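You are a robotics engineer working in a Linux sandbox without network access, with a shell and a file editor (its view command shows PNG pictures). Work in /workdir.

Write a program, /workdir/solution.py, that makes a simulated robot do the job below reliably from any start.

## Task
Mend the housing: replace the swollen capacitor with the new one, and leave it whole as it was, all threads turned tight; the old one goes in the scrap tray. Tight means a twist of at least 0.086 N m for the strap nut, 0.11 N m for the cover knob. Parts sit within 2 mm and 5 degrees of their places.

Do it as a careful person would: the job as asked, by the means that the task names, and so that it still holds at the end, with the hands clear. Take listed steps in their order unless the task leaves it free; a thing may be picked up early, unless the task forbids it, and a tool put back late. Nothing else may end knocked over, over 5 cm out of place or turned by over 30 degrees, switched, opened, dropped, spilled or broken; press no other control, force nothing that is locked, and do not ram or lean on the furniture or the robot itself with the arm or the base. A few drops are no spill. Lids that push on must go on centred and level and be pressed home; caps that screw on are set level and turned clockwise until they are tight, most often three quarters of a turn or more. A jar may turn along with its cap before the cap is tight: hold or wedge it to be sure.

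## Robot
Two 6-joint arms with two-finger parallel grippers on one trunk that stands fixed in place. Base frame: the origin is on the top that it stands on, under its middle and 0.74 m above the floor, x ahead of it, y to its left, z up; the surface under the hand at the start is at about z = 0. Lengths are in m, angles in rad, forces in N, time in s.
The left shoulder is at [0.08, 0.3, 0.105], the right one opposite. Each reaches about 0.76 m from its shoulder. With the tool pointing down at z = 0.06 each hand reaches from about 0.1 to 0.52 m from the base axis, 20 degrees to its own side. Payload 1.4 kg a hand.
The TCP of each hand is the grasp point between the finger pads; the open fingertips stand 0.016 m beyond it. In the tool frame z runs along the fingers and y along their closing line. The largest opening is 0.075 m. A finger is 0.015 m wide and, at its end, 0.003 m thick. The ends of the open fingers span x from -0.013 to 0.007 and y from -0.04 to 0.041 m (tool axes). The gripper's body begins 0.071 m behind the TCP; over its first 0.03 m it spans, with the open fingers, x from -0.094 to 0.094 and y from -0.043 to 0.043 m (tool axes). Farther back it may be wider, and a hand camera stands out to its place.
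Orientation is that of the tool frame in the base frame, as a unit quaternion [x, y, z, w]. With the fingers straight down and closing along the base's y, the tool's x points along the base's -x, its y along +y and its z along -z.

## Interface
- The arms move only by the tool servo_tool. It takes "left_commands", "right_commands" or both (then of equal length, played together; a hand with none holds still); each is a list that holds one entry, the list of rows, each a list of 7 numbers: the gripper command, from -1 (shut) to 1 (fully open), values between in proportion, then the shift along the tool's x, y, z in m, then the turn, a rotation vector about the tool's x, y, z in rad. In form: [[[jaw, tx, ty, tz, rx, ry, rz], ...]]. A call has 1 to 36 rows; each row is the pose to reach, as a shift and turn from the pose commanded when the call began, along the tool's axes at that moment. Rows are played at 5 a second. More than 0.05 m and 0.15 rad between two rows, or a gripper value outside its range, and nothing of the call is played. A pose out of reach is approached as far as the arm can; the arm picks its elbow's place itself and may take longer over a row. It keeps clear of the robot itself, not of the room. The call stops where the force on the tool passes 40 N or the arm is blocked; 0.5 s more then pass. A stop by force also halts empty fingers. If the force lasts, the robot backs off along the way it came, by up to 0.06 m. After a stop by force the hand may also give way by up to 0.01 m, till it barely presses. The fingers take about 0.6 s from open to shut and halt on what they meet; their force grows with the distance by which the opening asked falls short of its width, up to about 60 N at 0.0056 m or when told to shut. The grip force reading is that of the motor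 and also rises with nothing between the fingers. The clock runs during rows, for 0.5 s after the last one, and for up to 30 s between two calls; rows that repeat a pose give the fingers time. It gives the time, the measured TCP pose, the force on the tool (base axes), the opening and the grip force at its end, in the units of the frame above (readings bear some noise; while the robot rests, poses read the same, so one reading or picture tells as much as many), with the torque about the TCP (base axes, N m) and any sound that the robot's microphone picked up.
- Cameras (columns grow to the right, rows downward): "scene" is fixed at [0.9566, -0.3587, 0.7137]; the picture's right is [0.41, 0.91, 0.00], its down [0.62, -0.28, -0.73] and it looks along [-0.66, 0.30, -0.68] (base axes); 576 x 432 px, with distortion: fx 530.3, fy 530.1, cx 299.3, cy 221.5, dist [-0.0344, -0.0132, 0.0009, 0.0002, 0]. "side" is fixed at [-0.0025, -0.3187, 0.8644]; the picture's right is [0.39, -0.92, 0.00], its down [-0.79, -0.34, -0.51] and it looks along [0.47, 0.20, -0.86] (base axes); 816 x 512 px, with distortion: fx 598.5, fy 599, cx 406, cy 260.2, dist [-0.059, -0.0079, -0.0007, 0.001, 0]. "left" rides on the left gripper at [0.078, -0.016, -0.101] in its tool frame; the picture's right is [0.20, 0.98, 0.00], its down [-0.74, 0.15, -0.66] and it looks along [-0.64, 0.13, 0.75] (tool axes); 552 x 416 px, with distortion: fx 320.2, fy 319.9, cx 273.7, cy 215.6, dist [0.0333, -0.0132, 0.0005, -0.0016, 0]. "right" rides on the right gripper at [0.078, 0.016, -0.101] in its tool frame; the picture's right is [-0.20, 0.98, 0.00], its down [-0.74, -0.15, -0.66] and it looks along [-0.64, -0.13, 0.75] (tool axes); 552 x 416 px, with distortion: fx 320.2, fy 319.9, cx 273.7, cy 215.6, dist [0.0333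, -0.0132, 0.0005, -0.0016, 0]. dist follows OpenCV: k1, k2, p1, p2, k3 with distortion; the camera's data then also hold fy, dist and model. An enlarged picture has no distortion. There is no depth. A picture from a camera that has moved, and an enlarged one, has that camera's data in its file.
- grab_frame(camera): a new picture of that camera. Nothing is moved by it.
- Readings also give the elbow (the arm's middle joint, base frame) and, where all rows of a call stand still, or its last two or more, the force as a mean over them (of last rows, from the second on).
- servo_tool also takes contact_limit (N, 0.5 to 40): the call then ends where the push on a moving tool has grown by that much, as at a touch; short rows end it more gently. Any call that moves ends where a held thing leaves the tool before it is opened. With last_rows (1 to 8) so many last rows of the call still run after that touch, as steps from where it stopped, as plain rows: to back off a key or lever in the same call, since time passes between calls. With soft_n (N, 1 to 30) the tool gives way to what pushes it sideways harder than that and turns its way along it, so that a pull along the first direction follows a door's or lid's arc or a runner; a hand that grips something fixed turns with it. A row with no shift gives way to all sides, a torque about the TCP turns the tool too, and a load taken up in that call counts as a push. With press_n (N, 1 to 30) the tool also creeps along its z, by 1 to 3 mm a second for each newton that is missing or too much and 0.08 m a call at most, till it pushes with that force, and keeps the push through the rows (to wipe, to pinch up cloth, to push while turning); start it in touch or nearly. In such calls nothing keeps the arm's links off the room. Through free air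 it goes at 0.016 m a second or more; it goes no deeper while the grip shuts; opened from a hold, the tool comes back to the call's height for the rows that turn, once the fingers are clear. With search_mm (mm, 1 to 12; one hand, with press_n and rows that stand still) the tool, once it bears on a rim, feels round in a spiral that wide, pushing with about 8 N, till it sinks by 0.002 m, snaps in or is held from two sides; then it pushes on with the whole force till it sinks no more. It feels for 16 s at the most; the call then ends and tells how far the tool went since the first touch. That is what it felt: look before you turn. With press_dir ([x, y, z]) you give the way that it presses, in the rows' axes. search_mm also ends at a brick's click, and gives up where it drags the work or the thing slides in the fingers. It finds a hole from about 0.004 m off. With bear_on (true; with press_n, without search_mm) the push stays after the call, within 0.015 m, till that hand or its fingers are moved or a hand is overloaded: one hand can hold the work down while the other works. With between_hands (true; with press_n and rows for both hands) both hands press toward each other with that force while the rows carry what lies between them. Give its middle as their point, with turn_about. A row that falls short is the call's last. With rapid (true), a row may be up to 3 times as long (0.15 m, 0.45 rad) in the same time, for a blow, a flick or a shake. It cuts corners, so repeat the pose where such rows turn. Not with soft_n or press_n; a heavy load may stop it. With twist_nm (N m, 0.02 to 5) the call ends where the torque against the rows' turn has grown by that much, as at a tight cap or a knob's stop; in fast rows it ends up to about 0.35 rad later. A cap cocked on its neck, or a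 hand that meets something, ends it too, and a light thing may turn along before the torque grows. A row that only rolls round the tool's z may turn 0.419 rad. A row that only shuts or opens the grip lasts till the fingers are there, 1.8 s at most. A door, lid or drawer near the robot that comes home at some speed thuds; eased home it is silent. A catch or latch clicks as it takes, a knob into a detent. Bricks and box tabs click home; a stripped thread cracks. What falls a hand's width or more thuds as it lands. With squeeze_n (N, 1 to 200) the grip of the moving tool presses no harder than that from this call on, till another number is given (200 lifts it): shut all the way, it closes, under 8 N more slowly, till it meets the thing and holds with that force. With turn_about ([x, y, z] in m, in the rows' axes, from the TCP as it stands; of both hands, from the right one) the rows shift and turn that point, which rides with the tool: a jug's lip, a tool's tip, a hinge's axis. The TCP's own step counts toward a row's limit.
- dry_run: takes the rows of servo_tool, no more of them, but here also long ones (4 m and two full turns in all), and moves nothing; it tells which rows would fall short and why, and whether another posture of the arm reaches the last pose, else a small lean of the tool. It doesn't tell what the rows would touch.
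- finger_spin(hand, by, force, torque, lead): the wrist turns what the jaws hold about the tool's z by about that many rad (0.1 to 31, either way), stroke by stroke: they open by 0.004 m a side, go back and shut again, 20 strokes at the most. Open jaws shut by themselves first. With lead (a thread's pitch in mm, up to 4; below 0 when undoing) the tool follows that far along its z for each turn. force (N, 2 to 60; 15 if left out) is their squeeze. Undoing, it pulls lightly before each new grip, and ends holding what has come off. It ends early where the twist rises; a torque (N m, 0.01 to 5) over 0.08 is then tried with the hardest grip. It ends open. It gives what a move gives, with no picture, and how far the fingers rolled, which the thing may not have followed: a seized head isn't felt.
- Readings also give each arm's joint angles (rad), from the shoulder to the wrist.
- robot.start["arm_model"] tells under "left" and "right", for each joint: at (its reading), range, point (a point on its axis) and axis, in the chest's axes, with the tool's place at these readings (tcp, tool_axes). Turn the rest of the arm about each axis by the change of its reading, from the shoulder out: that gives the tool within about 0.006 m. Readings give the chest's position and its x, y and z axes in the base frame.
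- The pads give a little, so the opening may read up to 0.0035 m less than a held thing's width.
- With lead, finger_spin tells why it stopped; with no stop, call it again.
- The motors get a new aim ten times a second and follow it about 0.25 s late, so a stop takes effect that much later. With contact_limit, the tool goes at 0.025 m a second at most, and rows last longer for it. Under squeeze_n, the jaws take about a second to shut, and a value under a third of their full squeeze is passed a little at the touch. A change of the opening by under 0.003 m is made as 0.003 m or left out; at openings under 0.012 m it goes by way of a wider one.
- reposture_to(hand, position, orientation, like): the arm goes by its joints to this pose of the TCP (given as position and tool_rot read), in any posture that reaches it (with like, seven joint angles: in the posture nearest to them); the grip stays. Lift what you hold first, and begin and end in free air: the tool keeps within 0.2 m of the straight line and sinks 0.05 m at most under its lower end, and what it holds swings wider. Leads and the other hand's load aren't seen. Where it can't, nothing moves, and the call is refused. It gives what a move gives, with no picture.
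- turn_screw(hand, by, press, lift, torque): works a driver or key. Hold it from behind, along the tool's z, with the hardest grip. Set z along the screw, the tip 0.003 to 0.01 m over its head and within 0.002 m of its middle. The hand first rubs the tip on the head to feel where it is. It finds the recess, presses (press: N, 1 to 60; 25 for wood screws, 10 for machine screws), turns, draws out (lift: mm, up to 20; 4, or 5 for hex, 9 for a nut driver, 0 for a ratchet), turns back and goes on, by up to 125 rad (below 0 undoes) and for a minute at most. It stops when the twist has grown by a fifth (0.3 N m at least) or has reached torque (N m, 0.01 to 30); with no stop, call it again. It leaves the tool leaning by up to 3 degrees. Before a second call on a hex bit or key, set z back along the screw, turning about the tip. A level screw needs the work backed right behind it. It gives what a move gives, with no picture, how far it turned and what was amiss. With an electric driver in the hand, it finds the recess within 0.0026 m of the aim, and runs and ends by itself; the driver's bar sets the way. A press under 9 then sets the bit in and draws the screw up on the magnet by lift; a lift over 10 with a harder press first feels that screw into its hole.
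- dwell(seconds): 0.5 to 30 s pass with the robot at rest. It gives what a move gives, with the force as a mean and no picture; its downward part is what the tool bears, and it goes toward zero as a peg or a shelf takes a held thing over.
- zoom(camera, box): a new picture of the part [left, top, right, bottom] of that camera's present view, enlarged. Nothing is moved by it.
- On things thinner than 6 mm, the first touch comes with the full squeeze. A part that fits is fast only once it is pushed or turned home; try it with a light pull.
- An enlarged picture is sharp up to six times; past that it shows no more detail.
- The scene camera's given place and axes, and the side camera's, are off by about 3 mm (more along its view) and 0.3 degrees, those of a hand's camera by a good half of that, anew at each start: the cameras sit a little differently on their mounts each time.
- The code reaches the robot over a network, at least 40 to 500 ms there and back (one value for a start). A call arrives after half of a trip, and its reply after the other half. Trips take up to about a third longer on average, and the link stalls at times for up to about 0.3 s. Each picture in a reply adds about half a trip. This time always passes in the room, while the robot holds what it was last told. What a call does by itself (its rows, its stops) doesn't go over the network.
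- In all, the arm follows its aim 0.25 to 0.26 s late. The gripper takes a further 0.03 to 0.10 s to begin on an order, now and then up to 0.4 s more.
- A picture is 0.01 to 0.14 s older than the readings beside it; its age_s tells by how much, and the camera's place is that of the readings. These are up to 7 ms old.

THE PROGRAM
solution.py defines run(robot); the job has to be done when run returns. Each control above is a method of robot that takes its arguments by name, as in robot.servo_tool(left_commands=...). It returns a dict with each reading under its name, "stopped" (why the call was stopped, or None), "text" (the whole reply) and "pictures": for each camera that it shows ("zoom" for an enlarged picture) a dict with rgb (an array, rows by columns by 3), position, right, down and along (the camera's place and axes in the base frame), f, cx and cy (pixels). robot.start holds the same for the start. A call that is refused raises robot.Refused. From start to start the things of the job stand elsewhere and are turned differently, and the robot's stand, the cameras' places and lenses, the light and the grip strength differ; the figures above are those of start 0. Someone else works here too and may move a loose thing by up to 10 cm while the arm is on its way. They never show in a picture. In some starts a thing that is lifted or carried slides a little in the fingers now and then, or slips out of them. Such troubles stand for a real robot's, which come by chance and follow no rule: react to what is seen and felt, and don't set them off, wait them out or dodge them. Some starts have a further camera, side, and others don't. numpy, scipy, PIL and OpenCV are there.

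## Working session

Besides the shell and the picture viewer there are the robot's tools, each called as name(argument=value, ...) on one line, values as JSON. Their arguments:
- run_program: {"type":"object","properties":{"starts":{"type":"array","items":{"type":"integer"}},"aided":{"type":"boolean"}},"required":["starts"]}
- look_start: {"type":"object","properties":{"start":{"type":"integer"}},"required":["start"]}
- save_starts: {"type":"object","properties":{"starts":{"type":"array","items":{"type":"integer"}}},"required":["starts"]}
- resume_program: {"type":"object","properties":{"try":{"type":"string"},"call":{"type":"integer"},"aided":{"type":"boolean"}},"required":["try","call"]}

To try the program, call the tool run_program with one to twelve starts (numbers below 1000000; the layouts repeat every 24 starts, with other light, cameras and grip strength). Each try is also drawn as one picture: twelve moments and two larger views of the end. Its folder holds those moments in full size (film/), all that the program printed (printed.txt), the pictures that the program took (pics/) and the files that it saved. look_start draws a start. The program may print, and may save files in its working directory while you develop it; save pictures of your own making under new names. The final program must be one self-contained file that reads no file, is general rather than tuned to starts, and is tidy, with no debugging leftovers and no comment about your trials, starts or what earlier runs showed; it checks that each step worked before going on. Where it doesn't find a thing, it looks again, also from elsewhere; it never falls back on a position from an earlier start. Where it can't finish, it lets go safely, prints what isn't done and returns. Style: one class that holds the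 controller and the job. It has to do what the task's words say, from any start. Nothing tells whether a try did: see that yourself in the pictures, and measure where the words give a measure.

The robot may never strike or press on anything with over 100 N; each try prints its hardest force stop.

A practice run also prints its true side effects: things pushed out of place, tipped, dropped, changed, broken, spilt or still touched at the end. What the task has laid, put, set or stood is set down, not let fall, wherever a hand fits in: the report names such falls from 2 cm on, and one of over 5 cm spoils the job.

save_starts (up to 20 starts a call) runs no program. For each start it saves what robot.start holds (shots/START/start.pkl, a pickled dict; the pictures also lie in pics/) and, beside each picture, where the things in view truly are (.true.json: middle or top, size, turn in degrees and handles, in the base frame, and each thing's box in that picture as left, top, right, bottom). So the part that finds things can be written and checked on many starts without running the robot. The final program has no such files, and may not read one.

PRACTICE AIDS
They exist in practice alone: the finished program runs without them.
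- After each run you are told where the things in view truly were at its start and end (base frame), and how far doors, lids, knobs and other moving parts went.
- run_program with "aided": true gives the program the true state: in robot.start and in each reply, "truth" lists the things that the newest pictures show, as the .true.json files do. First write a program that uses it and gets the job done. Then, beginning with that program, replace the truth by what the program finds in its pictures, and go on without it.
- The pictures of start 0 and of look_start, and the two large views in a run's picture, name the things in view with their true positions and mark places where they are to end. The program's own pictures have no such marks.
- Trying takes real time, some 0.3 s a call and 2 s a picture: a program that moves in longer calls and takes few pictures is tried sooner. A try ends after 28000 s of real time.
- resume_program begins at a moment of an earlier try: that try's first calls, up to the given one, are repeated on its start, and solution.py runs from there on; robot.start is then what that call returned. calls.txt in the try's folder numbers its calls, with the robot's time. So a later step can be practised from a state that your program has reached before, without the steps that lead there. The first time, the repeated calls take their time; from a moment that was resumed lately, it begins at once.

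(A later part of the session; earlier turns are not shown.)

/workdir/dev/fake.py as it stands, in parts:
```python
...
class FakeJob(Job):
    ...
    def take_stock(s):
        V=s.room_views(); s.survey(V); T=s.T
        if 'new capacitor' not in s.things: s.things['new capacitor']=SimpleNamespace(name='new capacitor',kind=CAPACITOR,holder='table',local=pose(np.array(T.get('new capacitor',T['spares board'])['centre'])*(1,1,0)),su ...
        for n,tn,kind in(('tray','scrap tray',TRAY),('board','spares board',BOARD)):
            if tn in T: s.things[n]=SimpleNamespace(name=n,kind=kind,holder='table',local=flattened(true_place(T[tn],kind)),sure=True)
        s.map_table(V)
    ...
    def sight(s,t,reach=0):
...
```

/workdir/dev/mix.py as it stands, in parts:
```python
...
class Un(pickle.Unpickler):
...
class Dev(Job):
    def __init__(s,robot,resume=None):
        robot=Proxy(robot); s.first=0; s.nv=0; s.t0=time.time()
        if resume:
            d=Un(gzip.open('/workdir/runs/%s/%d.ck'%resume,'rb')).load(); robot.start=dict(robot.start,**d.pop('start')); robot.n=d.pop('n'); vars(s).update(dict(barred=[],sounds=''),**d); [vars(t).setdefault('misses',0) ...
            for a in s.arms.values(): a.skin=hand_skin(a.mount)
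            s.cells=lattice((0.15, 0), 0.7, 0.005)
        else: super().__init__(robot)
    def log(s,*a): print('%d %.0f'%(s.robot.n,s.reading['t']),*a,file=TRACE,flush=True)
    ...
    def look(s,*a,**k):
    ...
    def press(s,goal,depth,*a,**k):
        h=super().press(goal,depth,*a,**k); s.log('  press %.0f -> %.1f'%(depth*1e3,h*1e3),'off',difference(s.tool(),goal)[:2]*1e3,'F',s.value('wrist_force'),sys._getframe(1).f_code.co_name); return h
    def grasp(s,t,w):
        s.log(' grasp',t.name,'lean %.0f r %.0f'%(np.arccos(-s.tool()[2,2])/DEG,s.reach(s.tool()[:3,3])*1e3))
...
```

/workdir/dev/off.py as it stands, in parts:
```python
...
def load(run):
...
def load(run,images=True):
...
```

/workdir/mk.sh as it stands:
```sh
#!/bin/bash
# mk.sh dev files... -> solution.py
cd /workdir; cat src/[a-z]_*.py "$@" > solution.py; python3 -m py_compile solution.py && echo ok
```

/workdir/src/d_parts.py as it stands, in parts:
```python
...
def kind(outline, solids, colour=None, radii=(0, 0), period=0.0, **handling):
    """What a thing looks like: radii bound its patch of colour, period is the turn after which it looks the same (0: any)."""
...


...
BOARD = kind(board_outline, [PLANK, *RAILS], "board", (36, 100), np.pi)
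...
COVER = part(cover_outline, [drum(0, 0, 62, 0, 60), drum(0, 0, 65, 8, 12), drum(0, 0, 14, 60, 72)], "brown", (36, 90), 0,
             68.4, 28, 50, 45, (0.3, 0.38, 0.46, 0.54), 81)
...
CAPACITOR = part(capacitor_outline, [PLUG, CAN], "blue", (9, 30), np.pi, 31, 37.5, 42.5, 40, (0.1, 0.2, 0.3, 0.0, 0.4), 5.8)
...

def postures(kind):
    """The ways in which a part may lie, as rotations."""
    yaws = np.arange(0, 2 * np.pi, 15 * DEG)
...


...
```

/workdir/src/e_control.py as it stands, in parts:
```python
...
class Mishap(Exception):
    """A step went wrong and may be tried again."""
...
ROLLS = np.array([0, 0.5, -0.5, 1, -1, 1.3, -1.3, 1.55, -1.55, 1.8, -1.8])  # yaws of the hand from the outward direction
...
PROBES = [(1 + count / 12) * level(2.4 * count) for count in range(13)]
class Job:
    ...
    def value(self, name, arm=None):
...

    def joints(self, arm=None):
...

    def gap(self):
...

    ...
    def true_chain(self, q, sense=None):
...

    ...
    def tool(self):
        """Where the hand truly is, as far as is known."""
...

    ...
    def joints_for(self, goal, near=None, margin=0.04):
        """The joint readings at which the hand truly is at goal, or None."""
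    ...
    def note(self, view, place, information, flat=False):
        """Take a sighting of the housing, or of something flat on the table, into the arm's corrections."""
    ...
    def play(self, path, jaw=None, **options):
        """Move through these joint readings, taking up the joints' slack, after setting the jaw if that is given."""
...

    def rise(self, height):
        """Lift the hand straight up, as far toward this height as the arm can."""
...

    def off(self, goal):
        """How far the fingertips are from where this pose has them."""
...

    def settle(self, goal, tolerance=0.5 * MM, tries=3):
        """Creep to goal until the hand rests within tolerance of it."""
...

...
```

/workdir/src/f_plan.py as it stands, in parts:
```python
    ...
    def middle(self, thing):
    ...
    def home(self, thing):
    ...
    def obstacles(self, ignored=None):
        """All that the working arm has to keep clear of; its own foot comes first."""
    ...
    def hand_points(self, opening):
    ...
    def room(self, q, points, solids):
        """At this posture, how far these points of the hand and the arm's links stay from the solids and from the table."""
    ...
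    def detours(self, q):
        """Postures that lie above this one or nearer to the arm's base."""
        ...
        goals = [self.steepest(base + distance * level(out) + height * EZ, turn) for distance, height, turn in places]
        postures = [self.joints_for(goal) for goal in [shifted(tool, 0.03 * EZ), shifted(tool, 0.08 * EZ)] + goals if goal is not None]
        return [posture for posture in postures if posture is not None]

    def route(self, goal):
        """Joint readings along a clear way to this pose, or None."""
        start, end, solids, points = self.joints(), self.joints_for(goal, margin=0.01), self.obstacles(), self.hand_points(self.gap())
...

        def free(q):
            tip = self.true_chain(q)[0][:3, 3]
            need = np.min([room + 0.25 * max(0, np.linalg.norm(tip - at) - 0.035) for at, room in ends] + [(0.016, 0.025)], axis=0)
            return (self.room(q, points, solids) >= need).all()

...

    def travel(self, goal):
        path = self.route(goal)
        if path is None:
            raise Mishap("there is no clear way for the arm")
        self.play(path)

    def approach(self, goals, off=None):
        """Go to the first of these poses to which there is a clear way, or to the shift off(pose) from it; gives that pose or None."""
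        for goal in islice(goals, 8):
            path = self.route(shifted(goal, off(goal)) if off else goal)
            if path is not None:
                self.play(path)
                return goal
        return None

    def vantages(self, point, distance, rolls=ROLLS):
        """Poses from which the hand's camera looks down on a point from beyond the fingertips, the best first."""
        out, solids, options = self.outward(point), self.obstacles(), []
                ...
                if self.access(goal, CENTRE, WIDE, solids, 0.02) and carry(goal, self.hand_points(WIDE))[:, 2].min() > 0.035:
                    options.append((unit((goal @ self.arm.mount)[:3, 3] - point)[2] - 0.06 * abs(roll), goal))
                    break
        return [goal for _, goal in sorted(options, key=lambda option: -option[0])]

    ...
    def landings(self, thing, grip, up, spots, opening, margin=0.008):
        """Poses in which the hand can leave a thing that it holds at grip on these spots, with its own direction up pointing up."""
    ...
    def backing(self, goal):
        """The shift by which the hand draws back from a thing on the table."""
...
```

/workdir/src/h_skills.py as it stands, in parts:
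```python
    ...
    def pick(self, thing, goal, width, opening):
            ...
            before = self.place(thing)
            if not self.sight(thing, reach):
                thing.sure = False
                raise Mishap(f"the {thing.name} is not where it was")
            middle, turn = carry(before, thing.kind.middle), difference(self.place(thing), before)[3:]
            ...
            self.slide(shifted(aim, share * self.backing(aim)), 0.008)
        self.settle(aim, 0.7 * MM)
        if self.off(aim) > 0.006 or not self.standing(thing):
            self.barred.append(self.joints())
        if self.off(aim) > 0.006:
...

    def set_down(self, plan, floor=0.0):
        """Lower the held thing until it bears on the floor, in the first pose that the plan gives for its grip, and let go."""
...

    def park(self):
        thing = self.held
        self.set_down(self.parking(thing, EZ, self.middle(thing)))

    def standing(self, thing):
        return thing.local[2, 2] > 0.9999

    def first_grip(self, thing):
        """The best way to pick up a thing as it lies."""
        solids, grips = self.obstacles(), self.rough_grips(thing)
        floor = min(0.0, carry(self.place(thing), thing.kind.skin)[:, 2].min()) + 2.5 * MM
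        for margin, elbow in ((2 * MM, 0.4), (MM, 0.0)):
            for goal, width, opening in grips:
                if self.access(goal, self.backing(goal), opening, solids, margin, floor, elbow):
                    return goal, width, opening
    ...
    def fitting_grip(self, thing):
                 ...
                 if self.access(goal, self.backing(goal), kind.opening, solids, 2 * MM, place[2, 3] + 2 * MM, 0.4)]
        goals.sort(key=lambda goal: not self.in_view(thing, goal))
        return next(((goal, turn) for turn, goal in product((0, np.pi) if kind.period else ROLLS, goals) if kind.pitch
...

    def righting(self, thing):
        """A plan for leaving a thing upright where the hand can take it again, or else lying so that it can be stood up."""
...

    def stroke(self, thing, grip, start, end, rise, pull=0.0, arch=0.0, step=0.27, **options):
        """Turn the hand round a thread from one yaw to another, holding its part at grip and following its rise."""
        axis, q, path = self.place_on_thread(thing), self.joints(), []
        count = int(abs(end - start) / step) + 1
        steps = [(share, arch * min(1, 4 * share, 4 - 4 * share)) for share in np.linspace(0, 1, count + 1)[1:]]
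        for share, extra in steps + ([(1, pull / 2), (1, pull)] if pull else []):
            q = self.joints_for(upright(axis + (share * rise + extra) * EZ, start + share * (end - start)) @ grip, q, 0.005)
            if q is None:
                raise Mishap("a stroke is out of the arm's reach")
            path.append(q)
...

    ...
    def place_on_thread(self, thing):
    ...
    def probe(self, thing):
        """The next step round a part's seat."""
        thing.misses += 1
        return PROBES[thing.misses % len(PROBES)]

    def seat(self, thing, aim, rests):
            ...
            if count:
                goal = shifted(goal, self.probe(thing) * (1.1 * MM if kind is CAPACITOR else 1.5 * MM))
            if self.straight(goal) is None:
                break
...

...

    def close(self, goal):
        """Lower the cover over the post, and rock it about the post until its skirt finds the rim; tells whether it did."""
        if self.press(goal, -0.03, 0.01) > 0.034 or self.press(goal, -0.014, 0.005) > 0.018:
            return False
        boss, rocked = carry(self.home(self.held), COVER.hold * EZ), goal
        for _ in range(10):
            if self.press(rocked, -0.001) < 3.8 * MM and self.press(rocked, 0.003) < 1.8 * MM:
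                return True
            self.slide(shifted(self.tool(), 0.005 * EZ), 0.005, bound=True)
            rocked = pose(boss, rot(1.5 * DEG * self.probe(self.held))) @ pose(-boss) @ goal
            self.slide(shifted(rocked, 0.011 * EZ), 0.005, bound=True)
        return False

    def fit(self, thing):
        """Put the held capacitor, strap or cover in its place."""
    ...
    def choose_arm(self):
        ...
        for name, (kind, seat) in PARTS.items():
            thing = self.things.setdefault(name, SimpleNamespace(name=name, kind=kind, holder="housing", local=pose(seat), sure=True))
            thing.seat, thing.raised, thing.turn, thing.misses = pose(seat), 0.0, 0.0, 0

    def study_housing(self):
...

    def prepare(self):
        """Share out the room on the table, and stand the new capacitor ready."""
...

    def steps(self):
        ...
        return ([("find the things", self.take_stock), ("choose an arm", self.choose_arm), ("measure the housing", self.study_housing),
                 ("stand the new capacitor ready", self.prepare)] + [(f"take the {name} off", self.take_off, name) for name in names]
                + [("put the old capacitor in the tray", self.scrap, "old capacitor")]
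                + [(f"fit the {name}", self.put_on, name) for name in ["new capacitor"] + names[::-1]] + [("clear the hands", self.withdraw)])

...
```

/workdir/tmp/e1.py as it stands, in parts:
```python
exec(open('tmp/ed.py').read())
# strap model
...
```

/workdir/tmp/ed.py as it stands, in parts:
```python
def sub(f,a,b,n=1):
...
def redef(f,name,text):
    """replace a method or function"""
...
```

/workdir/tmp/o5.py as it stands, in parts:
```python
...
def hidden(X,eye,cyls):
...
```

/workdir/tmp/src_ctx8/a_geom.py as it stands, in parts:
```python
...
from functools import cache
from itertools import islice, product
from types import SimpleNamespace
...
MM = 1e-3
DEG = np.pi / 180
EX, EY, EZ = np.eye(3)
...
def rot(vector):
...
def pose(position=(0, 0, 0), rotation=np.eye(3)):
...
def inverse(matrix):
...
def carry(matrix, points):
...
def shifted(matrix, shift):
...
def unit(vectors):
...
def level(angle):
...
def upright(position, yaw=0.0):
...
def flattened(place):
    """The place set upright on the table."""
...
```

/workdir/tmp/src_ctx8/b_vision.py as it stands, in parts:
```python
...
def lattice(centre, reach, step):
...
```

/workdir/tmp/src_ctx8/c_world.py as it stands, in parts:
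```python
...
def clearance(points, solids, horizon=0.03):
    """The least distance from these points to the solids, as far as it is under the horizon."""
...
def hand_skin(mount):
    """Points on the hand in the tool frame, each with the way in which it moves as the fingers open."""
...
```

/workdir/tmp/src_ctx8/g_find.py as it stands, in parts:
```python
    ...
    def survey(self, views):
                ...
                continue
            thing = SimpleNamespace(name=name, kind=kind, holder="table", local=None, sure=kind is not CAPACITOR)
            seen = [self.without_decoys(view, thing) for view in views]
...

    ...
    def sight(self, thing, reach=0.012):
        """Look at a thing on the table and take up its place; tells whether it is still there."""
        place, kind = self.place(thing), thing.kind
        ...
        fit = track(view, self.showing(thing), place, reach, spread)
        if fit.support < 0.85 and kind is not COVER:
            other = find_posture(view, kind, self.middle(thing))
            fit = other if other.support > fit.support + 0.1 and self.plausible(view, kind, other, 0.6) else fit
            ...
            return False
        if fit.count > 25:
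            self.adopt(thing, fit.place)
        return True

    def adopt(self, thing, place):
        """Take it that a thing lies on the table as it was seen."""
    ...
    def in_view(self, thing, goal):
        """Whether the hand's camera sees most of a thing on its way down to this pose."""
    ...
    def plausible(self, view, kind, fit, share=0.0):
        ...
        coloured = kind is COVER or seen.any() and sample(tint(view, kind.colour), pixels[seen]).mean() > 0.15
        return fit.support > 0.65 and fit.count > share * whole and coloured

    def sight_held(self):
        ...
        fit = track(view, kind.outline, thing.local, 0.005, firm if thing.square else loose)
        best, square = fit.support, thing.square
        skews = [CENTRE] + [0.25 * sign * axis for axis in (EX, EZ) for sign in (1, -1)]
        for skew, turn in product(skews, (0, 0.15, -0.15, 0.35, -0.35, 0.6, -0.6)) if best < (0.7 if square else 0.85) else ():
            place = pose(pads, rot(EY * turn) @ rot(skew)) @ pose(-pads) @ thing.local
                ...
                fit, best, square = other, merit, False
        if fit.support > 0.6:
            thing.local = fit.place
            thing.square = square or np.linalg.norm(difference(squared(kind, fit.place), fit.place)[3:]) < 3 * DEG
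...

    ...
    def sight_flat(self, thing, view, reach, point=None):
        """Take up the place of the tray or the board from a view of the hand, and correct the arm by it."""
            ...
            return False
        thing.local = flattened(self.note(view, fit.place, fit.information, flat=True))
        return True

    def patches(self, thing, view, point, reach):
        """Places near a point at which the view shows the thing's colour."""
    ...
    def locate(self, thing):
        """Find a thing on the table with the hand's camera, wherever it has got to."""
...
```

View /workdir/tmp/a.png

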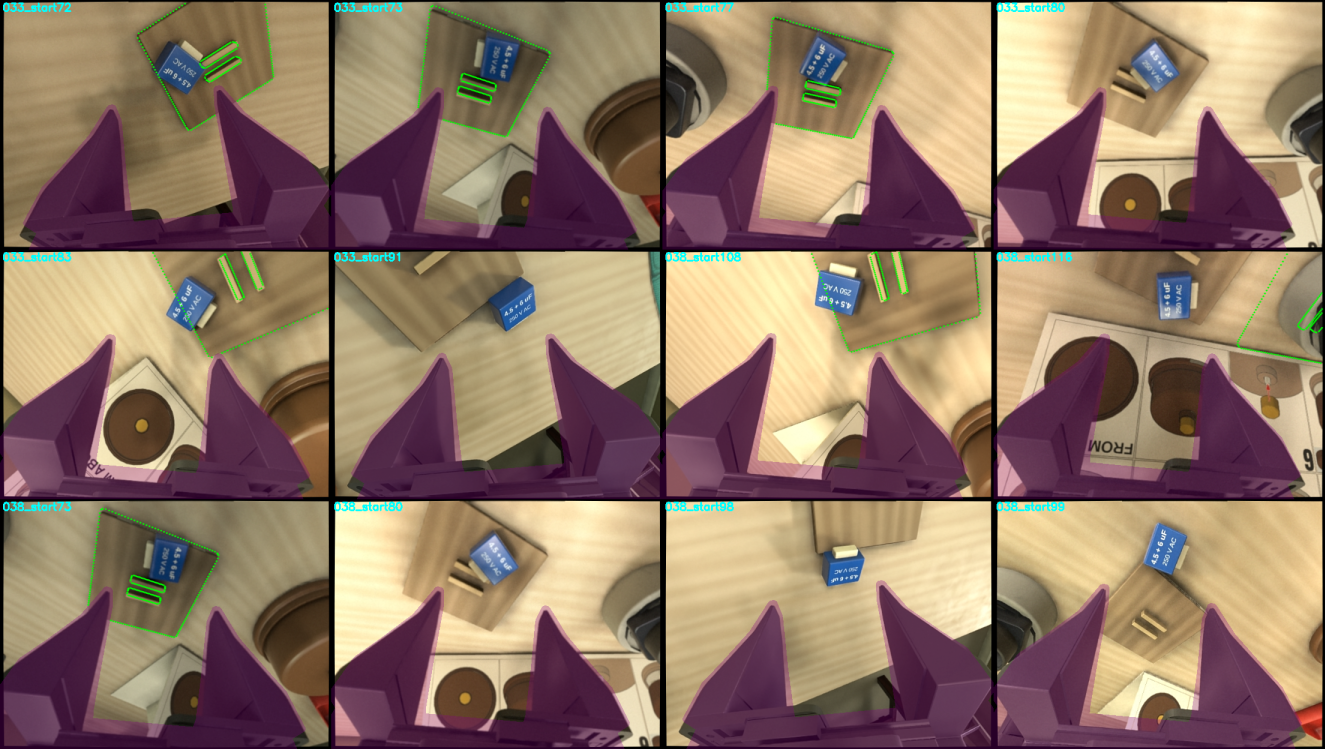

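```bash
cd /workdir && cat > tmp/ck.py <<'E'
exec(open('/workdir/dev/fake.py').read().split("if __name__")[0])
import gzip
def job(run,n):
    d=Un(gzip.open(f'/workdir/runs/{run}/{n}.ck','rb')).load(); j=Job.__new__(Job); d.pop('start'); vars(j).update(dict(barred=[],sounds=''),**d)
    for a in j.arms.values(): a.skin=hand_skin(a.mount)
    j.cells=lattice((0.15, 0), 0.7, 0.005); return j
E
cat > tmp/q.py <<'E'
exec(open('/workdir/tmp/ck.py').read())
j=job('038_start116',131); t=j.held
print(j.joints(),j.tool()[:3,3])
solids=j.obstacles(); pts=np.vstack([j.hand_points(j.gap()),carry(t.local,t.kind.skin)])
print('start room',j.room(j.joints(),pts,solids)*1e3)
for q in j.detours(j.joints()):
    line=np.linspace(j.joints(),q,12)
    print(q,j.true_chain(q)[0][:3,3]*1e3,(np.array([j.room(x,pts,solids)[0] for x in line])*1e3).round())
G=list(islice(j.righting(t)(inverse(t.local),.05),8))
for g in G: print(g[:3,3]*1e3,j.joints_for(g),j.route(shifted(g,j.backing(g))) is not None)
E
python3 tmp/q.py
```

```text
[2.28 0.01 1.98 1.23 1.75 1.76] [-0.14  0.11  0.08]
start room [17.59 54.59]
[ 2.28 -0.    1.87  1.35  1.75  1.76] [-135.22  110.54  106.98] [18. 17. 17. 16. 16. 15. 14. 14. 13. 13. 12. 11.]
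[ 2.16 -0.01  1.83  1.39  1.58  1.64] [-135.22  110.54  126.98] [ 18.  15.  12.   9.   6.   4.  -0.  -4.  -8. -12. -16. -19.]
[ 2.15 -0.09  1.78  1.42  1.56  1.63] [-135.22  110.54  160.  ] [ 18.  15.  12.   8.   4.  -1.  -5. -10. -14. -17. -20. -23.]
[ 2.1  -0.29  1.72  1.38  1.48  1.6 ] [-135.22  110.54  229.99] [ 18.  13.   7.   1.  -4.  -9. -12. -13. -12. -12. -11.  -8.]
[ 2.09 -0.31  1.82  1.4   1.5   1.58] [-119.5   125.79  200.  ] [18. 13.  8.  3. -2. -6. -9. -9. -8. -5. -0.  4.]
[ 2.09 -0.25  1.49  1.37  1.43  1.62] [-155.39   90.96  299.99] [ 18.  12.   6.  -2. -10. -16. -19. -22. -24. -26. -25. -20.]
[ 1.96 -0.35  1.27  1.31  1.25  1.62] [-141.04  104.88  419.98] [ 18.   9.  -4. -16. -25. -31. -36. -38. -27. -12.   6.  29.]
[ 1.72 -0.76  2.17  1.46  1.34  1.24] [-47.74 195.43 169.99] [18.  5. -5. -9. -6.  4. 18. 30. 30. 30. 30. 30.]
[ 1.79 -0.71  2.14  1.44  1.36  1.01] [-47.74 195.43 169.99] [18.  7. -2. -7. -6.  1. 13. 27. 30. 30. 30. 30.]
[ 2.24 -0.78  1.87  1.41  1.5  -0.05] [-40.57 202.39 239.99] [18. 18. 16. 17. 23. 30. 30. 30. 30. 30. 30. 30.]
[346.38  17.25  21.98] [ 0.77  0.6   1.47  1.04  1.41 -0.96] False
[331.92 -12.88  21.98] [ 0.85  0.64  1.4   1.07  1.41 -0.96] False
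[355.86  47.33  21.98] [ 0.7   0.55  1.55  1.02  1.41 -0.96] False
[227.66 -74.27  21.98] [1.09 0.62 1.43 1.06 1.73 1.  ] False
[327.3  -42.99  21.98] [ 0.9   0.73  1.26  1.12  1.41 -0.96] False
[361.55 -12.79  21.98] [ 0.8   0.73  1.26  1.13  1.41 -0.96] False
[252.64 -94.51  21.98] [1.06 0.75 1.22 1.14 1.73 1.  ] False
[372.33  21.88  21.98] [ 0.71  0.66  1.37  1.02  1.48 -0.47] False
```

```bash
cd /workdir && cat > tmp/e.py <<'E'
exec(open('tmp/ed.py').read())
# line of sight
sub('f','''    def vantages(self, point, distance, rolls=ROLLS):''','''    def unscreened(self, goal, point, solids):
        """Whether the hand's camera, in this pose, has a clear view of a point past these solids."""
        return clearance(np.linspace(point, carry(goal, self.arm.mount[:3, 3]), 14)[2:], solids) > 0.012

    def vantages(self, point, distance, rolls=ROLLS):''')
sub('f','''                    options.append((unit((goal @ self.arm.mount)[:3, 3] - point)[2] - 0.06 * abs(roll), goal))
''','''                    steepness = unit((goal @ self.arm.mount)[:3, 3] - point)[2]
                    options.append((steepness - 0.06 * abs(roll) + 0.4 * self.unscreened(goal, point, solids), goal))
''')
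redef('g','in_view','')
sub('h','goals.sort(key=lambda goal: not self.in_view(thing, goal))','goals.sort(key=lambda goal: not self.unscreened(goal, self.middle(thing), solids))')
redef('h','parking','')
redef('h','park','''
    def park(self):
        """Leave the held thing upright on the table, if possible where the camera will see it as the hand comes back."""
        thing = self.held
        spots, solids = self.spots(thing, self.middle(thing)), self.obstacles(thing)

        def plan(grip, opening):
            for goal in self.landings(thing, grip, EZ, spots[:20], opening):
                if self.unscreened(goal, carry(goal @ inverse(grip), thing.kind.middle), solids):
                    yield goal
            yield from self.landings(thing, grip, EZ, spots, opening)

        self.set_down(plan)
''')
sub('g','''        if fit.support < 0.85 and kind is not COVER:
            other''','''        if fit.count <= 25:
            return True
        if fit.support < 0.85 and kind is not COVER:
            other''')
sub('g','''        if fit.count > 25:
            self.adopt(thing, fit.place)
        return True
''','''        self.adopt(thing, fit.place)
        return True
''')
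sub('g','tells whether it is still there."""','tells whether it is still there, or hidden."""')
sub('h','''            if not self.sight(thing, reach):
                thing.sure = False
''','''            if not self.sight(thing, reach) and thing.doubts < 2:
                thing.sure, thing.doubts = False, thing.doubts + 1
''')
sub('h','''        self.settle(aim, 0.7 * MM)
        if self.off''','''        self.settle(aim, 0.7 * MM)
        thing.doubts = 0
        if self.off''')
# things
sub('d','''def postures(kind):''','''def new_thing(name, kind, holder="table", local=None, sure=True):
    """A thing of the job; local is its place in the frame of its holder: the table, the housing or the hand."""
    return SimpleNamespace(name=name, kind=kind, holder=holder, local=local, sure=sure, raised=0.0, turn=0.0, misses=0, doubts=0)


def postures(kind):''')
sub('g','thing = SimpleNamespace(name=name, kind=kind, holder="table", local=None, sure=kind is not CAPACITOR)','thing = new_thing(name, kind, sure=kind not in (CAPACITOR, BOARD))')
sub('h','''            thing = self.things.setdefault(name, SimpleNamespace(name=name, kind=kind, holder="housing", local=pose(seat), sure=True))
            thing.seat, thing.raised, thing.turn, thing.misses = pose(seat), 0.0, 0.0, 0
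''','''            self.things.setdefault(name, new_thing(name, kind, "housing", pose(seat))).seat = pose(seat)
''')
sub('g','''        thing.local = flattened(self.note(view, fit.place, fit.information, flat=True))
''','''        thing.local, thing.sure = flattened(self.note(view, fit.place, fit.information, flat=True)), True
''')
sub('h','''    def prepare(self):''','''    def find_spare(self, thing):
        """Find the new capacitor, and make sure of the board on or beside which it lies."""
        self.locate(thing)
        board = self.things.get("board") or new_thing("board", BOARD, sure=False)
        if not board.sure:
            view = self.look()
            for foot in self.patches(board, view, self.middle(thing), 0.13)[:1]:
                if not self.sight_flat(board, view, 0.04, foot) and board.local is None:
                    board.local = upright(foot)
                self.things["board"] = board

    def prepare(self):''')
sub('h','''                 ("stand the new capacitor ready", self.prepare)] + [(f"take the {name} off", self.take_off, name) for name in names]
''','''                 ("find the new capacitor", self.find_spare, "new capacitor"), ("stand the new capacitor ready", self.prepare)]
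                + [(f"take the {name} off", self.take_off, name) for name in names]
''')
# routes
sub('f','def route(self, goal):\n        """Joint readings along a clear way to this pose, or None."""','def route(self, goal, margin):\n        """Joint readings along a way to this pose that keeps this margin from everything, or None."""')
sub('f','+ [(0.016, 0.025)], axis=0)','+ [(margin, 0.025)], axis=0)')
redef('f','travel','''
    def travel(self, goal):
        if self.approach([goal]) is None:
            raise Mishap("there is no clear way for the arm")
''')
redef('f','approach','''
    def approach(self, goals, off=None):
        """Go to the first of these poses to which there is a clear way, or to the shift off(pose) from it; gives that pose or None."""
        for margin, options in zip((0.016, 0.007), tee(islice(goals, 8))):
            for goal in options:
                path = self.route(shifted(goal, off(goal)) if off else goal, margin)
                if path is not None:
                    self.play(path)
                    return goal
        return None
''')
sub('f','''        postures = [self.joints_for(goal) for goal in [shifted(tool, 0.03 * EZ), shifted(tool, 0.08 * EZ)] + goals if goal is not None]
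''','''        goals += [shifted(tool, shift) for shift in (0.03 * EZ, 0.08 * EZ, 0.03 * EZ - 0.06 * level(out))]
        postures = [self.joints_for(goal) for goal in goals if goal is not None]
''')
sub('a','islice, product','islice, product, tee')
# cover
redef('h','close','''
    def close(self, goal):
        """Lower the cover over the post, and rock it about the post in a spiral until its skirt finds the rim; tells whether it did."""
        if self.press(goal, -0.03, 0.01) > 0.034 or self.press(goal, -0.014, 0.005) > 0.018:
            return False
        boss, light = carry(self.home(self.held), COVER.hold * EZ), shifted(goal, MM * EZ)
        self.press(light, 0)
        for turns in np.split(np.sqrt(np.arange(1, 85) * 7.0), 6):
            if self.tool()[2, 3] < goal[2, 3] + 3.3 * MM and self.press(light, 0.004) < 0.8 * MM:
                return True
            rocked = [pose(boss, rot(0.13 * DEG * turn * level(turn))) @ pose(-boss) @ light for turn in turns]
            self.follow(rocked, bound=True)
        return self.press(goal, 0.003) < 1.8 * MM
''')
sub('e','''    def rise(self, height):''','''    def follow(self, poses, **options):
        """Move through poses that lie close together."""
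        q, path = self.joints(), []
        for goal in poses:
            q = self.joints_for(goal, q, 0.005)
            if q is None:
                raise Mishap("a place is out of the arm's reach")
            path.append(q)
        return self.play(path, **options)

    def rise(self, height):''')
redef('h','stroke','''
    def stroke(self, thing, grip, start, end, rise, pull=0.0, arch=0.0, step=0.27, **options):
        """Turn the hand round a thread from one yaw to another, holding its part at grip and following its rise."""
        axis, count = self.place_on_thread(thing), int(abs(end - start) / step) + 1
        steps = [(share, arch * min(1, 4 * share, 4 - 4 * share)) for share in np.linspace(0, 1, count + 1)[1:]]
        steps += [(1, pull / 2), (1, pull)] if pull else []
        poses = [upright(axis + (share * rise + extra) * EZ, start + share * (end - start)) @ grip for share, extra in steps]
        return self.follow(poses, **({"rapid": True} if step > 0.14 else {}), **options)
''')
redef('h','probe','')
sub('h','''                goal = shifted(goal, self.probe(thing) * (1.1 * MM if kind is CAPACITOR else 1.5 * MM))
''','''                thing.misses += 1
                goal = shifted(goal, PROBES[thing.misses % len(PROBES)] * (1.1 * MM if kind is CAPACITOR else 1.5 * MM))
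''')
sub('g','''        best, square = fit.support, thing.square
''','''        best, square, least = fit.support, thing.square, 0.5 if kind is COVER else 0.6
''')
sub('g','if best < (0.7 if square else 0.85) else ()','if best < (least + 0.1 if square else 0.85) else ()')
sub('g','''        if fit.support > 0.6:
            thing.local = fit.place''','''        if fit.support > least:
            thing.local = fit.place''')
sub('g','        return fit.support > 0.6\n','        return fit.support > least\n')
sub('/workdir/dev/mix.py',"vars(t).setdefault('misses',0)","(vars(t).setdefault('misses',0),vars(t).setdefault('doubts',0))")
sub('/workdir/dev/mix.py',"s.first=resume[1]","s.first=resume[1]+(resume[0]<'039' and resume[1]>2)")
sub('/workdir/dev/fake.py',"SimpleNamespace(name='new capacitor',kind=CAPACITOR,holder='table',local=","new_thing(name='new capacitor',kind=CAPACITOR,holder='table',local=")
sub('/workdir/dev/fake.py',"SimpleNamespace(name=n,kind=kind,holder='table',local=","new_thing(name=n,kind=kind,holder='table',local=")
E
grep -n "import" src/a_geom.py; python3 tmp/e.py && grep -n "kind not in\|kind in (" src/*.py; bash tmp/f.sh 0 1 8 11 3 20
```

```text
2:from contextlib import suppress
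3:from functools import cache
4:from itertools import islice, product
5:from types import SimpleNamespace
7:import cv2
8:import numpy as np
9:from scipy.sparse.csgraph import dijkstra
10:from scipy.spatial.transform import Rotation
src/g_find.py:72:        for name, kind in (("housing", HOUSING), ("leaflet", LEAFLET), ("tray", TRAY), ("new capacitor", CAPACITOR), ("board", BOARD)):
src/g_find.py:75:            thing = new_thing(name, kind, sure=kind not in (CAPACITOR, BOARD))
src/g_find.py:83:            elif kind in (HOUSING, TRAY):
0 r OK | sim 963 calls 402 cpu 38 | [r607 l51 ro30 s39 o54] new>r248 ob:0.22/3.0 kno>r245 cov>r356  1:0.22/3.5 nut>r277  2:0.22/3.5 nut>r299 str>r363 old>r264
8 l OK | sim 949 calls 379 cpu 47 | [r203 l56 ro-45 s41 o54] new>r333 ob:0.22/3.7 kno>r409 cov>r435  1:0.30/3.1 nut>r277  2:0.22/3.1 nut>r241 str>r180 old>r553L17
3 l OK | sim 994 calls 415 cpu 43 | [r148 l0 ro79 s90 o54] new>r252L90 [r235 l51 ro-60 s39 o54] new>r241 ob:0.12/3.7 kno>r276 cov>r348  1:0.22/3.1 nut>r361  2:0.22/3.1 nut>r315 str>r240 old>r644L34
1 l OK | sim 1004 calls 424 cpu 45 | [r241 l0 ro-91 s90 o54] new>r255L90 [r237 l51 ro-60 s39 o54] new>r244 ob:0.22/3.3 kno>r362 cov>r241  1:0.22/3.1 nut>r345  2:0.22/3.1 nut>r301 str>r422 old>r603L26
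11 l OK | sim 1042 calls 449 cpu 77 | [r544 l28 ro1 s118 o54] new>r230L90 [r252 l20 ro-0 s110 o54] new>r221L90 [r239 l20 ro-91 s90 o53] new>r255L90 [r228 l51 ro-35 s39 o54] new>r249 ob:0.22/3.3 kno>r357 cov>r241  1:0.22/3.1 nut>r275  2:0.22/3.1 nut>r374 str>r216 old>r208
20 l OK | sim 1082 calls 481 cpu 45 | [r276 l20 ro14 s90 o53] new>r438L90 [r407 l51 ro1 s39 o54] new>r387 ob:0.22/3.7 kno>r361 cov>r421  1:0.22/2.2 nut>r299  2:0.22/2.0 nut>r239 str>r174 old>r550L17
```

```bash
cd /workdir && cat > tmp/e.py <<'E'
exec(open('tmp/ed.py').read())
sub('h','''            if self.tool()[2, 3] < goal[2, 3] + 3.3 * MM and self.press(light, 0.004) < 0.8 * MM:
                return True
            rocked = [pose(boss, rot(0.13 * DEG * turn * level(turn))) @ pose(-boss) @ light for turn in turns]
            self.follow(rocked, bound=True)
        return self.press(goal, 0.003) < 1.8 * MM
''','''            if self.tool()[2, 3] < goal[2, 3] + 3.2 * MM:
                break
            self.follow([pose(boss, rot(0.13 * DEG * turn * level(turn))) @ pose(-boss) @ light for turn in turns], bound=True)
        return self.press(goal, 0.003) < 2.8 * MM
''')
sub('/workdir/dev/mix.py',"    def grasp(s,t,w):","""    def follow(s,poses,**o):
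        r=super().follow(poses,**o)
        if sys._getframe(1).f_code.co_name=='close': s.log('  rock h %.1f'%((s.tool()[2,3]-poses[-1][2,3])*1e3+1),'F',s.value('wrist_force'))
        return r
    def grasp(s,t,w):""")
E
python3 tmp/e.py; ./mk.sh dev/mix.py
```

```text
ok
```

run_program(starts=[99,116,109,115,103,119,104,73], aided=true)

```text
start 99: the program crashed; ended at 30 s after 18 calls; force stops 0; side effects: none; picture: runs/040_start99/film.png
truly, at the start (base frame, m): brown switch housing middle [0.427, 0.221, 0.049], turned -173.0 degrees; housing cover middle [0.427, 0.221, 0.052], turned -173.0 degrees; new capacitor middle [0.121, 0.164, 0.016], turned -79.0 degrees; cover knob middle [0.427, 0.221, 0.097], turned -173.0 degrees; scrap top [0.644, 0.054, 0.004], turned 174.0 degrees; switch housing leaflet middle [0.412, -0.138, 0.133], turned 177.0 degrees; spares board middle [0.156, 0.074, 0.01], turned 170.0 degrees; scrap tray middle [0.644, 0.054, 0.015], turned 174.0 degrees
truly, at the end (base frame, m): brown switch housing middle [0.427, 0.221, 0.049], turned -173.0 degrees; housing cover middle [0.427, 0.221, 0.052], turned -173.0 degrees; new capacitor middle [0.121, 0.164, 0.016], turned -79.0 degrees; cover knob middle [0.427, 0.221, 0.097], turned -173.0 degrees; scrap top [0.644, 0.054, 0.004], turned 174.0 degrees; spares board middle [0.156, 0.074, 0.01], turned 170.0 degrees; switch housing leaflet middle [0.412, -0.138, 0.133], turned 177.0 degrees; scrap tray middle [0.644, 0.054, 0.015], turned 174.0 degrees
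Traceback (most recent call last):
  File "solution.py", line 2322, in run
    try: j.mend()
         ~~~~~~^^
  File "solution.py", line 2207, in mend
    self.attempt(step, *(self.things[name] for name in names))
    ~~~~~~~~~~~~^^^^^^^^^^^^^^^^^^^^^^^^^^^^^^^^^^^^^^^^^^^^^^
  File "solution.py", line 2149, in attempt
    return step(*arguments)
  File "solution.py", line 2259, in f
    try: return step(*a)
                ~~~~^^^^
  File "solution.py", line 2176, in find_spare
    if not self.sight_flat(board, view, 0.04, foot) and board.local is None:
           ~~~~~~~~~~~~~~~^^^^^^^^^^^^^^^^^^^^^^^^^
  File "solution.py", line 2297, in g
    FITS.clear(); P=(t.local if what=='held' else s.place(t)) if t else None; r='raised'
                                                  ~~~~~~~^^^
  File "solution.py", line 1148, in place
    return frames[thing.holder]() @ thing.local
           ~~~~~~~~~~~~~~~~~~~~~~~^~~~~~~~~~~~~
ValueError: matmul: Input operand 1 does not have enough dimensions (has 0, gufunc core with signature (n?,k),(k,m?)->(n?,m?) requires 1)

start 116: the program ran to its end; ended at 1407 s after 642 calls; force stops 0; side effects: none; picture: runs/040_start116/film.png
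truly, at the start (base frame, m): brown switch housing middle [0.217, 0.06, 0.049], turned 150.0 degrees; housing cover middle [0.217, 0.06, 0.052], turned 150.0 degrees; new capacitor middle [-0.133, 0.098, 0.021], turned -120.0 degrees; cover knob middle [0.217, 0.06, 0.097], turned 150.0 degrees; scrap top [0.237, -0.227, 0.004], turned 152.0 degrees; scrap tray middle [0.237, -0.227, 0.015], turned 152.0 degrees
truly, at the end (base frame, m): brown switch housing middle [0.217, 0.061, 0.049], turned 150.0 degrees; housing cover middle [0.217, 0.061, 0.052], turned 147.0 degrees; new capacitor middle [0.233, 0.087, 0.037], turned -30.0 degrees; cover knob middle [0.217, 0.061, 0.097], turned 153.0 degrees; swollen capacitor middle [0.234, -0.205, 0.014], turned 157.0 degrees; scrap top [0.237, -0.226, 0.004], turned 152.0 degrees; spares board middle [-0.106, 0.134, 0.01], turned 120.0 degrees; scrap tray middle [0.237, -0.226, 0.015], turned 152.0 degrees; switch housing leaflet middle [-0.179, -0.063, 0.133], turned 135.0 degrees
Trying again: a place is out of the arm's reach.
Trying again: the fingers missed the new capacitor.
The capacitor is replaced and the housing is closed and tight.

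start 109: the program ran to its end; ended at 1136 s after 619 calls; force stops 0; side effects: none; picture: runs/040_start109/film.png
truly, at the start (base frame, m): brown switch housing middle [0.308, 0.154, 0.049], turned -159.0 degrees; housing cover middle [0.308, 0.154, 0.052], turned -159.0 degrees; new capacitor middle [0.195, 0.159, 0.016], turned -117.0 degrees; cover knob middle [0.308, 0.154, 0.097], turned -159.0 degrees; scrap top [0.693, 0.075, 0.004], turned 180.0 degrees; switch housing leaflet middle [0.392, -0.115, 0.133], turned 174.0 degrees; spares board middle [0.121, 0.087, 0.01], turned 178.0 degrees; scrap tray middle [0.693, 0.075, 0.015], turned 180.0 degrees
truly, at the end (base frame, m): brown switch housing middle [0.307, 0.155, 0.049], turned -159.0 degrees; housing cover middle [0.307, 0.155, 0.052], turned -158.0 degrees; new capacitor middle [0.296, 0.184, 0.037], turned 21.0 degrees; strap nut middle [0.325, 0.195, 0.064], turned -141.0 degrees; strap nut middle [0.267, 0.173, 0.064], turned -176.0 degrees; cover knob middle [0.307, 0.155, 0.097], turned -13.0 degrees; swollen capacitor middle [0.696, 0.076, 0.014], turned -110.0 degrees; scrap top [0.693, 0.075, 0.004], turned 180.0 degrees; switch housing leaflet middle [0.392, -0.115, 0.133], turned 174.0 degrees; spares board middle [0.121, 0.087, 0.01], turned 178.0 degrees
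Trying again: the new capacitor lies otherwise than it seemed.
Trying again: the fingers missed the new capacitor.
Trying again: the new capacitor lies otherwise than it seemed.
The capacitor is replaced and the housing is closed and tight.

start 115: the program ran to its end; ended at 1234 s after 653 calls; force stops 0; side effects: none; picture: runs/040_start115/film.png
truly, at the start (base frame, m): brown switch housing middle [0.405, -0.245, 0.049], turned 20.0 degrees; housing cover middle [0.405, -0.245, 0.052], turned 20.0 degrees; new capacitor middle [0.712, -0.16, 0.014], turned -166.0 degrees; cover knob middle [0.405, -0.245, 0.097], turned 20.0 degrees; scrap top [0.209, -0.091, 0.004], turned -27.0 degrees; switch housing leaflet middle [0.467, 0.148, 0.133], turned 13.0 degrees; scrap tray middle [0.209, -0.091, 0.015], turned -27.0 degrees; spares board middle [0.657, -0.094, 0.01], turned 16.0 degrees
truly, at the end (base frame, m): brown switch housing middle [0.405, -0.245, 0.049], turned 19.0 degrees; housing cover middle [0.404, -0.246, 0.052], turned 22.0 degrees; new capacitor middle [0.415, -0.274, 0.037], turned -160.0 degrees; cover knob middle [0.405, -0.245, 0.097], turned 21.0 degrees; scrap top [0.209, -0.091, 0.004], turned -27.0 degrees; switch housing leaflet middle [0.467, 0.148, 0.133], turned 13.0 degrees; scrap tray middle [0.209, -0.091, 0.015], turned -27.0 degrees; spares board middle [0.657, -0.094, 0.01], turned 16.0 degrees
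Trying again: the knob is not where it was.
The capacitor is replaced and the housing is closed and tight.

start 103: the program ran to its end; ended at 73 s after 58 calls; force stops 0; side effects: sw new is still touched; picture: runs/040_start103/film.png
truly, at the start (base frame, m): brown switch housing middle [0.4, -0.245, 0.049], turned 16.0 degrees; housing cover middle [0.4, -0.245, 0.052], turned 16.0 degrees; new capacitor middle [0.653, 0.001, 0.015], turned 68.0 degrees; cover knob middle [0.4, -0.245, 0.097], turned 16.0 degrees; scrap top [0.19, -0.117, 0.004], turned -13.0 degrees; switch housing leaflet middle [0.341, 0.111, 0.133], turned 4.0 degrees; scrap tray middle [0.19, -0.117, 0.015], turned -13.0 degrees; spares board middle [0.67, -0.089, 0.01], turned -16.0 degrees
truly, at the end (base frame, m): brown switch housing middle [0.4, -0.245, 0.049], turned 16.0 degrees; housing cover middle [0.4, -0.245, 0.052], turned 16.0 degrees; new capacitor middle [0.283, -0.19, 0.208], turned 23.0 degrees; cover knob middle [0.4, -0.245, 0.097], turned 16.0 degrees; scrap top [0.19, -0.117, 0.004], turned -13.0 degrees; switch housing leaflet middle [0.341, 0.111, 0.133], turned 4.0 degrees; scrap tray middle [0.19, -0.117, 0.015], turned -13.0 degrees
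Trying again: there is no place to leave the new capacitor.
Trying again: there is no place to leave the new capacitor.
Trying again: there is no place to leave the new capacitor.
Trying again: there is no place to leave the new capacitor.
Trying again: there is no place to leave the new capacitor.
Trying again: there is no place to leave the new capacitor.
Trying again: there is no place to leave the new capacitor.
Trying again: there is no place to leave the new capacitor.
Stopped: there is no place to leave the new capacitor. Not done: stand the new capacitor ready; take the knob off; take the cover off; take the nut 1 off; take the nut 2 off; take the strap off; put the old capacitor in the tray; fit the new capacitor; fit the strap; fit the nut 2; fit the nut 1; fit the cover; fit the knob; clear the hands.

start 119: the program ran to its end; ended at 1127 s after 639 calls; force stops 0; side effects: none; picture: runs/040_start119/film.png
truly, at the start (base frame, m): brown switch housing middle [0.347, -0.234, 0.049], turned -7.0 degrees; housing cover middle [0.347, -0.234, 0.052], turned -7.0 degrees; new capacitor middle [0.709, -0.121, 0.023], turned 47.0 degrees; cover knob middle [0.347, -0.234, 0.097], turned -7.0 degrees; scrap top [0.18, -0.122, 0.004], turned -5.0 degrees; switch housing leaflet middle [0.334, 0.139, 0.133], turned 8.0 degrees; scrap tray middle [0.18, -0.122, 0.015], turned -5.0 degrees; spares board middle [0.676, -0.11, 0.01], turned 26.0 degrees
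truly, at the end (base frame, m): brown switch housing middle [0.346, -0.235, 0.049], turned -7.0 degrees; capacitor strap middle [0.342, -0.265, 0.062], turned -7.0 degrees; housing cover middle [0.346, -0.234, 0.052], turned -9.0 degrees; new capacitor middle [0.343, -0.265, 0.037], turned -7.0 degrees; strap nut middle [0.311, -0.261, 0.064], turned 122.0 degrees; strap nut middle [0.373, -0.269, 0.064], turned 84.0 degrees; cover knob middle [0.346, -0.235, 0.097], turned 144.0 degrees; swollen capacitor middle [0.176, -0.126, 0.023], turned -34.0 degrees; scrap top [0.18, -0.122, 0.004], turned -5.0 degrees; switch housing leaflet middle [0.334, 0.139, 0.133], turned 8.0 degrees; scrap tray middle [0.18, -0.122, 0.015], turned -5.0 degrees
Trying again: the fingers missed the new capacitor.
The capacitor is replaced and the housing is closed and tight.

start 104: the program ran to its end; ended at 1298 s after 637 calls; force stops 0; side effects: none; picture: runs/040_start104/film.png
truly, at the start (base frame, m): brown switch housing middle [0.205, 0.049, 0.049], turned 166.0 degrees; housing cover middle [0.205, 0.049, 0.052], turned 166.0 degrees; new capacitor middle [-0.107, 0.168, 0.023], turned 86.0 degrees; cover knob middle [0.205, 0.049, 0.097], turned 166.0 degrees; scrap top [0.261, -0.209, 0.004], turned 122.0 degrees; scrap tray middle [0.261, -0.209, 0.015], turned 122.0 degrees
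truly, at the end (base frame, m): brown switch housing middle [0.205, 0.049, 0.049], turned 166.0 degrees; capacitor strap middle [0.212, 0.08, 0.062], turned 166.0 degrees; housing cover middle [0.205, 0.049, 0.052], turned 168.0 degrees; new capacitor middle [0.213, 0.079, 0.037], turned 167.0 degrees; strap nut middle [0.243, 0.072, 0.064], turned -92.0 degrees; cover knob middle [0.205, 0.049, 0.097], turned -62.0 degrees; swollen capacitor middle [0.254, -0.196, 0.014], turned -159.0 degrees; scrap top [0.261, -0.209, 0.004], turned 122.0 degrees; scrap tray middle [0.261, -0.209, 0.015], turned 122.0 degrees; spares board middle [-0.139, 0.166, 0.01], turned 110.0 degrees; switch housing leaflet middle [-0.185, -0.096, 0.133], turned 140.0 degrees
Trying again: the fingers missed the new capacitor.
Trying again: the fingers missed the new capacitor.
The capacitor is replaced and the housing is closed and tight.

start 73: the program ran to its end; ended at 1294 s after 660 calls; force stops 0; side effects: none; picture: runs/040_start73/film.png
truly, at the start (base frame, m): brown switch housing middle [0.389, 0.142, 0.049], turned 165.0 degrees; housing cover middle [0.389, 0.142, 0.052], turned 165.0 degrees; new capacitor middle [0.177, 0.089, 0.021], turned 120.0 degrees; cover knob middle [0.389, 0.142, 0.097], turned 165.0 degrees; scrap top [0.641, 0.111, 0.004], turned 171.0 degrees; switch housing leaflet middle [0.493, -0.099, 0.133], turned 179.0 degrees; scrap tray middle [0.641, 0.111, 0.015], turned 171.0 degrees; spares board middle [0.187, 0.046, 0.01], turned -158.0 degrees
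truly, at the end (base frame, m): brown switch housing middle [0.389, 0.143, 0.049], turned 165.0 degrees; housing cover middle [0.389, 0.143, 0.052], turned 167.0 degrees; new capacitor middle [0.397, 0.173, 0.037], turned -15.0 degrees; cover knob middle [0.389, 0.143, 0.097], turned -117.0 degrees; swollen capacitor middle [0.61, 0.118, 0.014], turned -100.0 degrees; scrap top [0.641, 0.111, 0.004], turned 171.0 degrees; switch housing leaflet middle [0.493, -0.099, 0.133], turned 179.0 degrees; spares board middle [0.187, 0.046, 0.01], turned -158.0 degrees; scrap tray middle [0.641, 0.111, 0.015], turned 171.0 degrees
Trying again: the knob is not where it was.
The capacitor is replaced and the housing is closed and tight.
```

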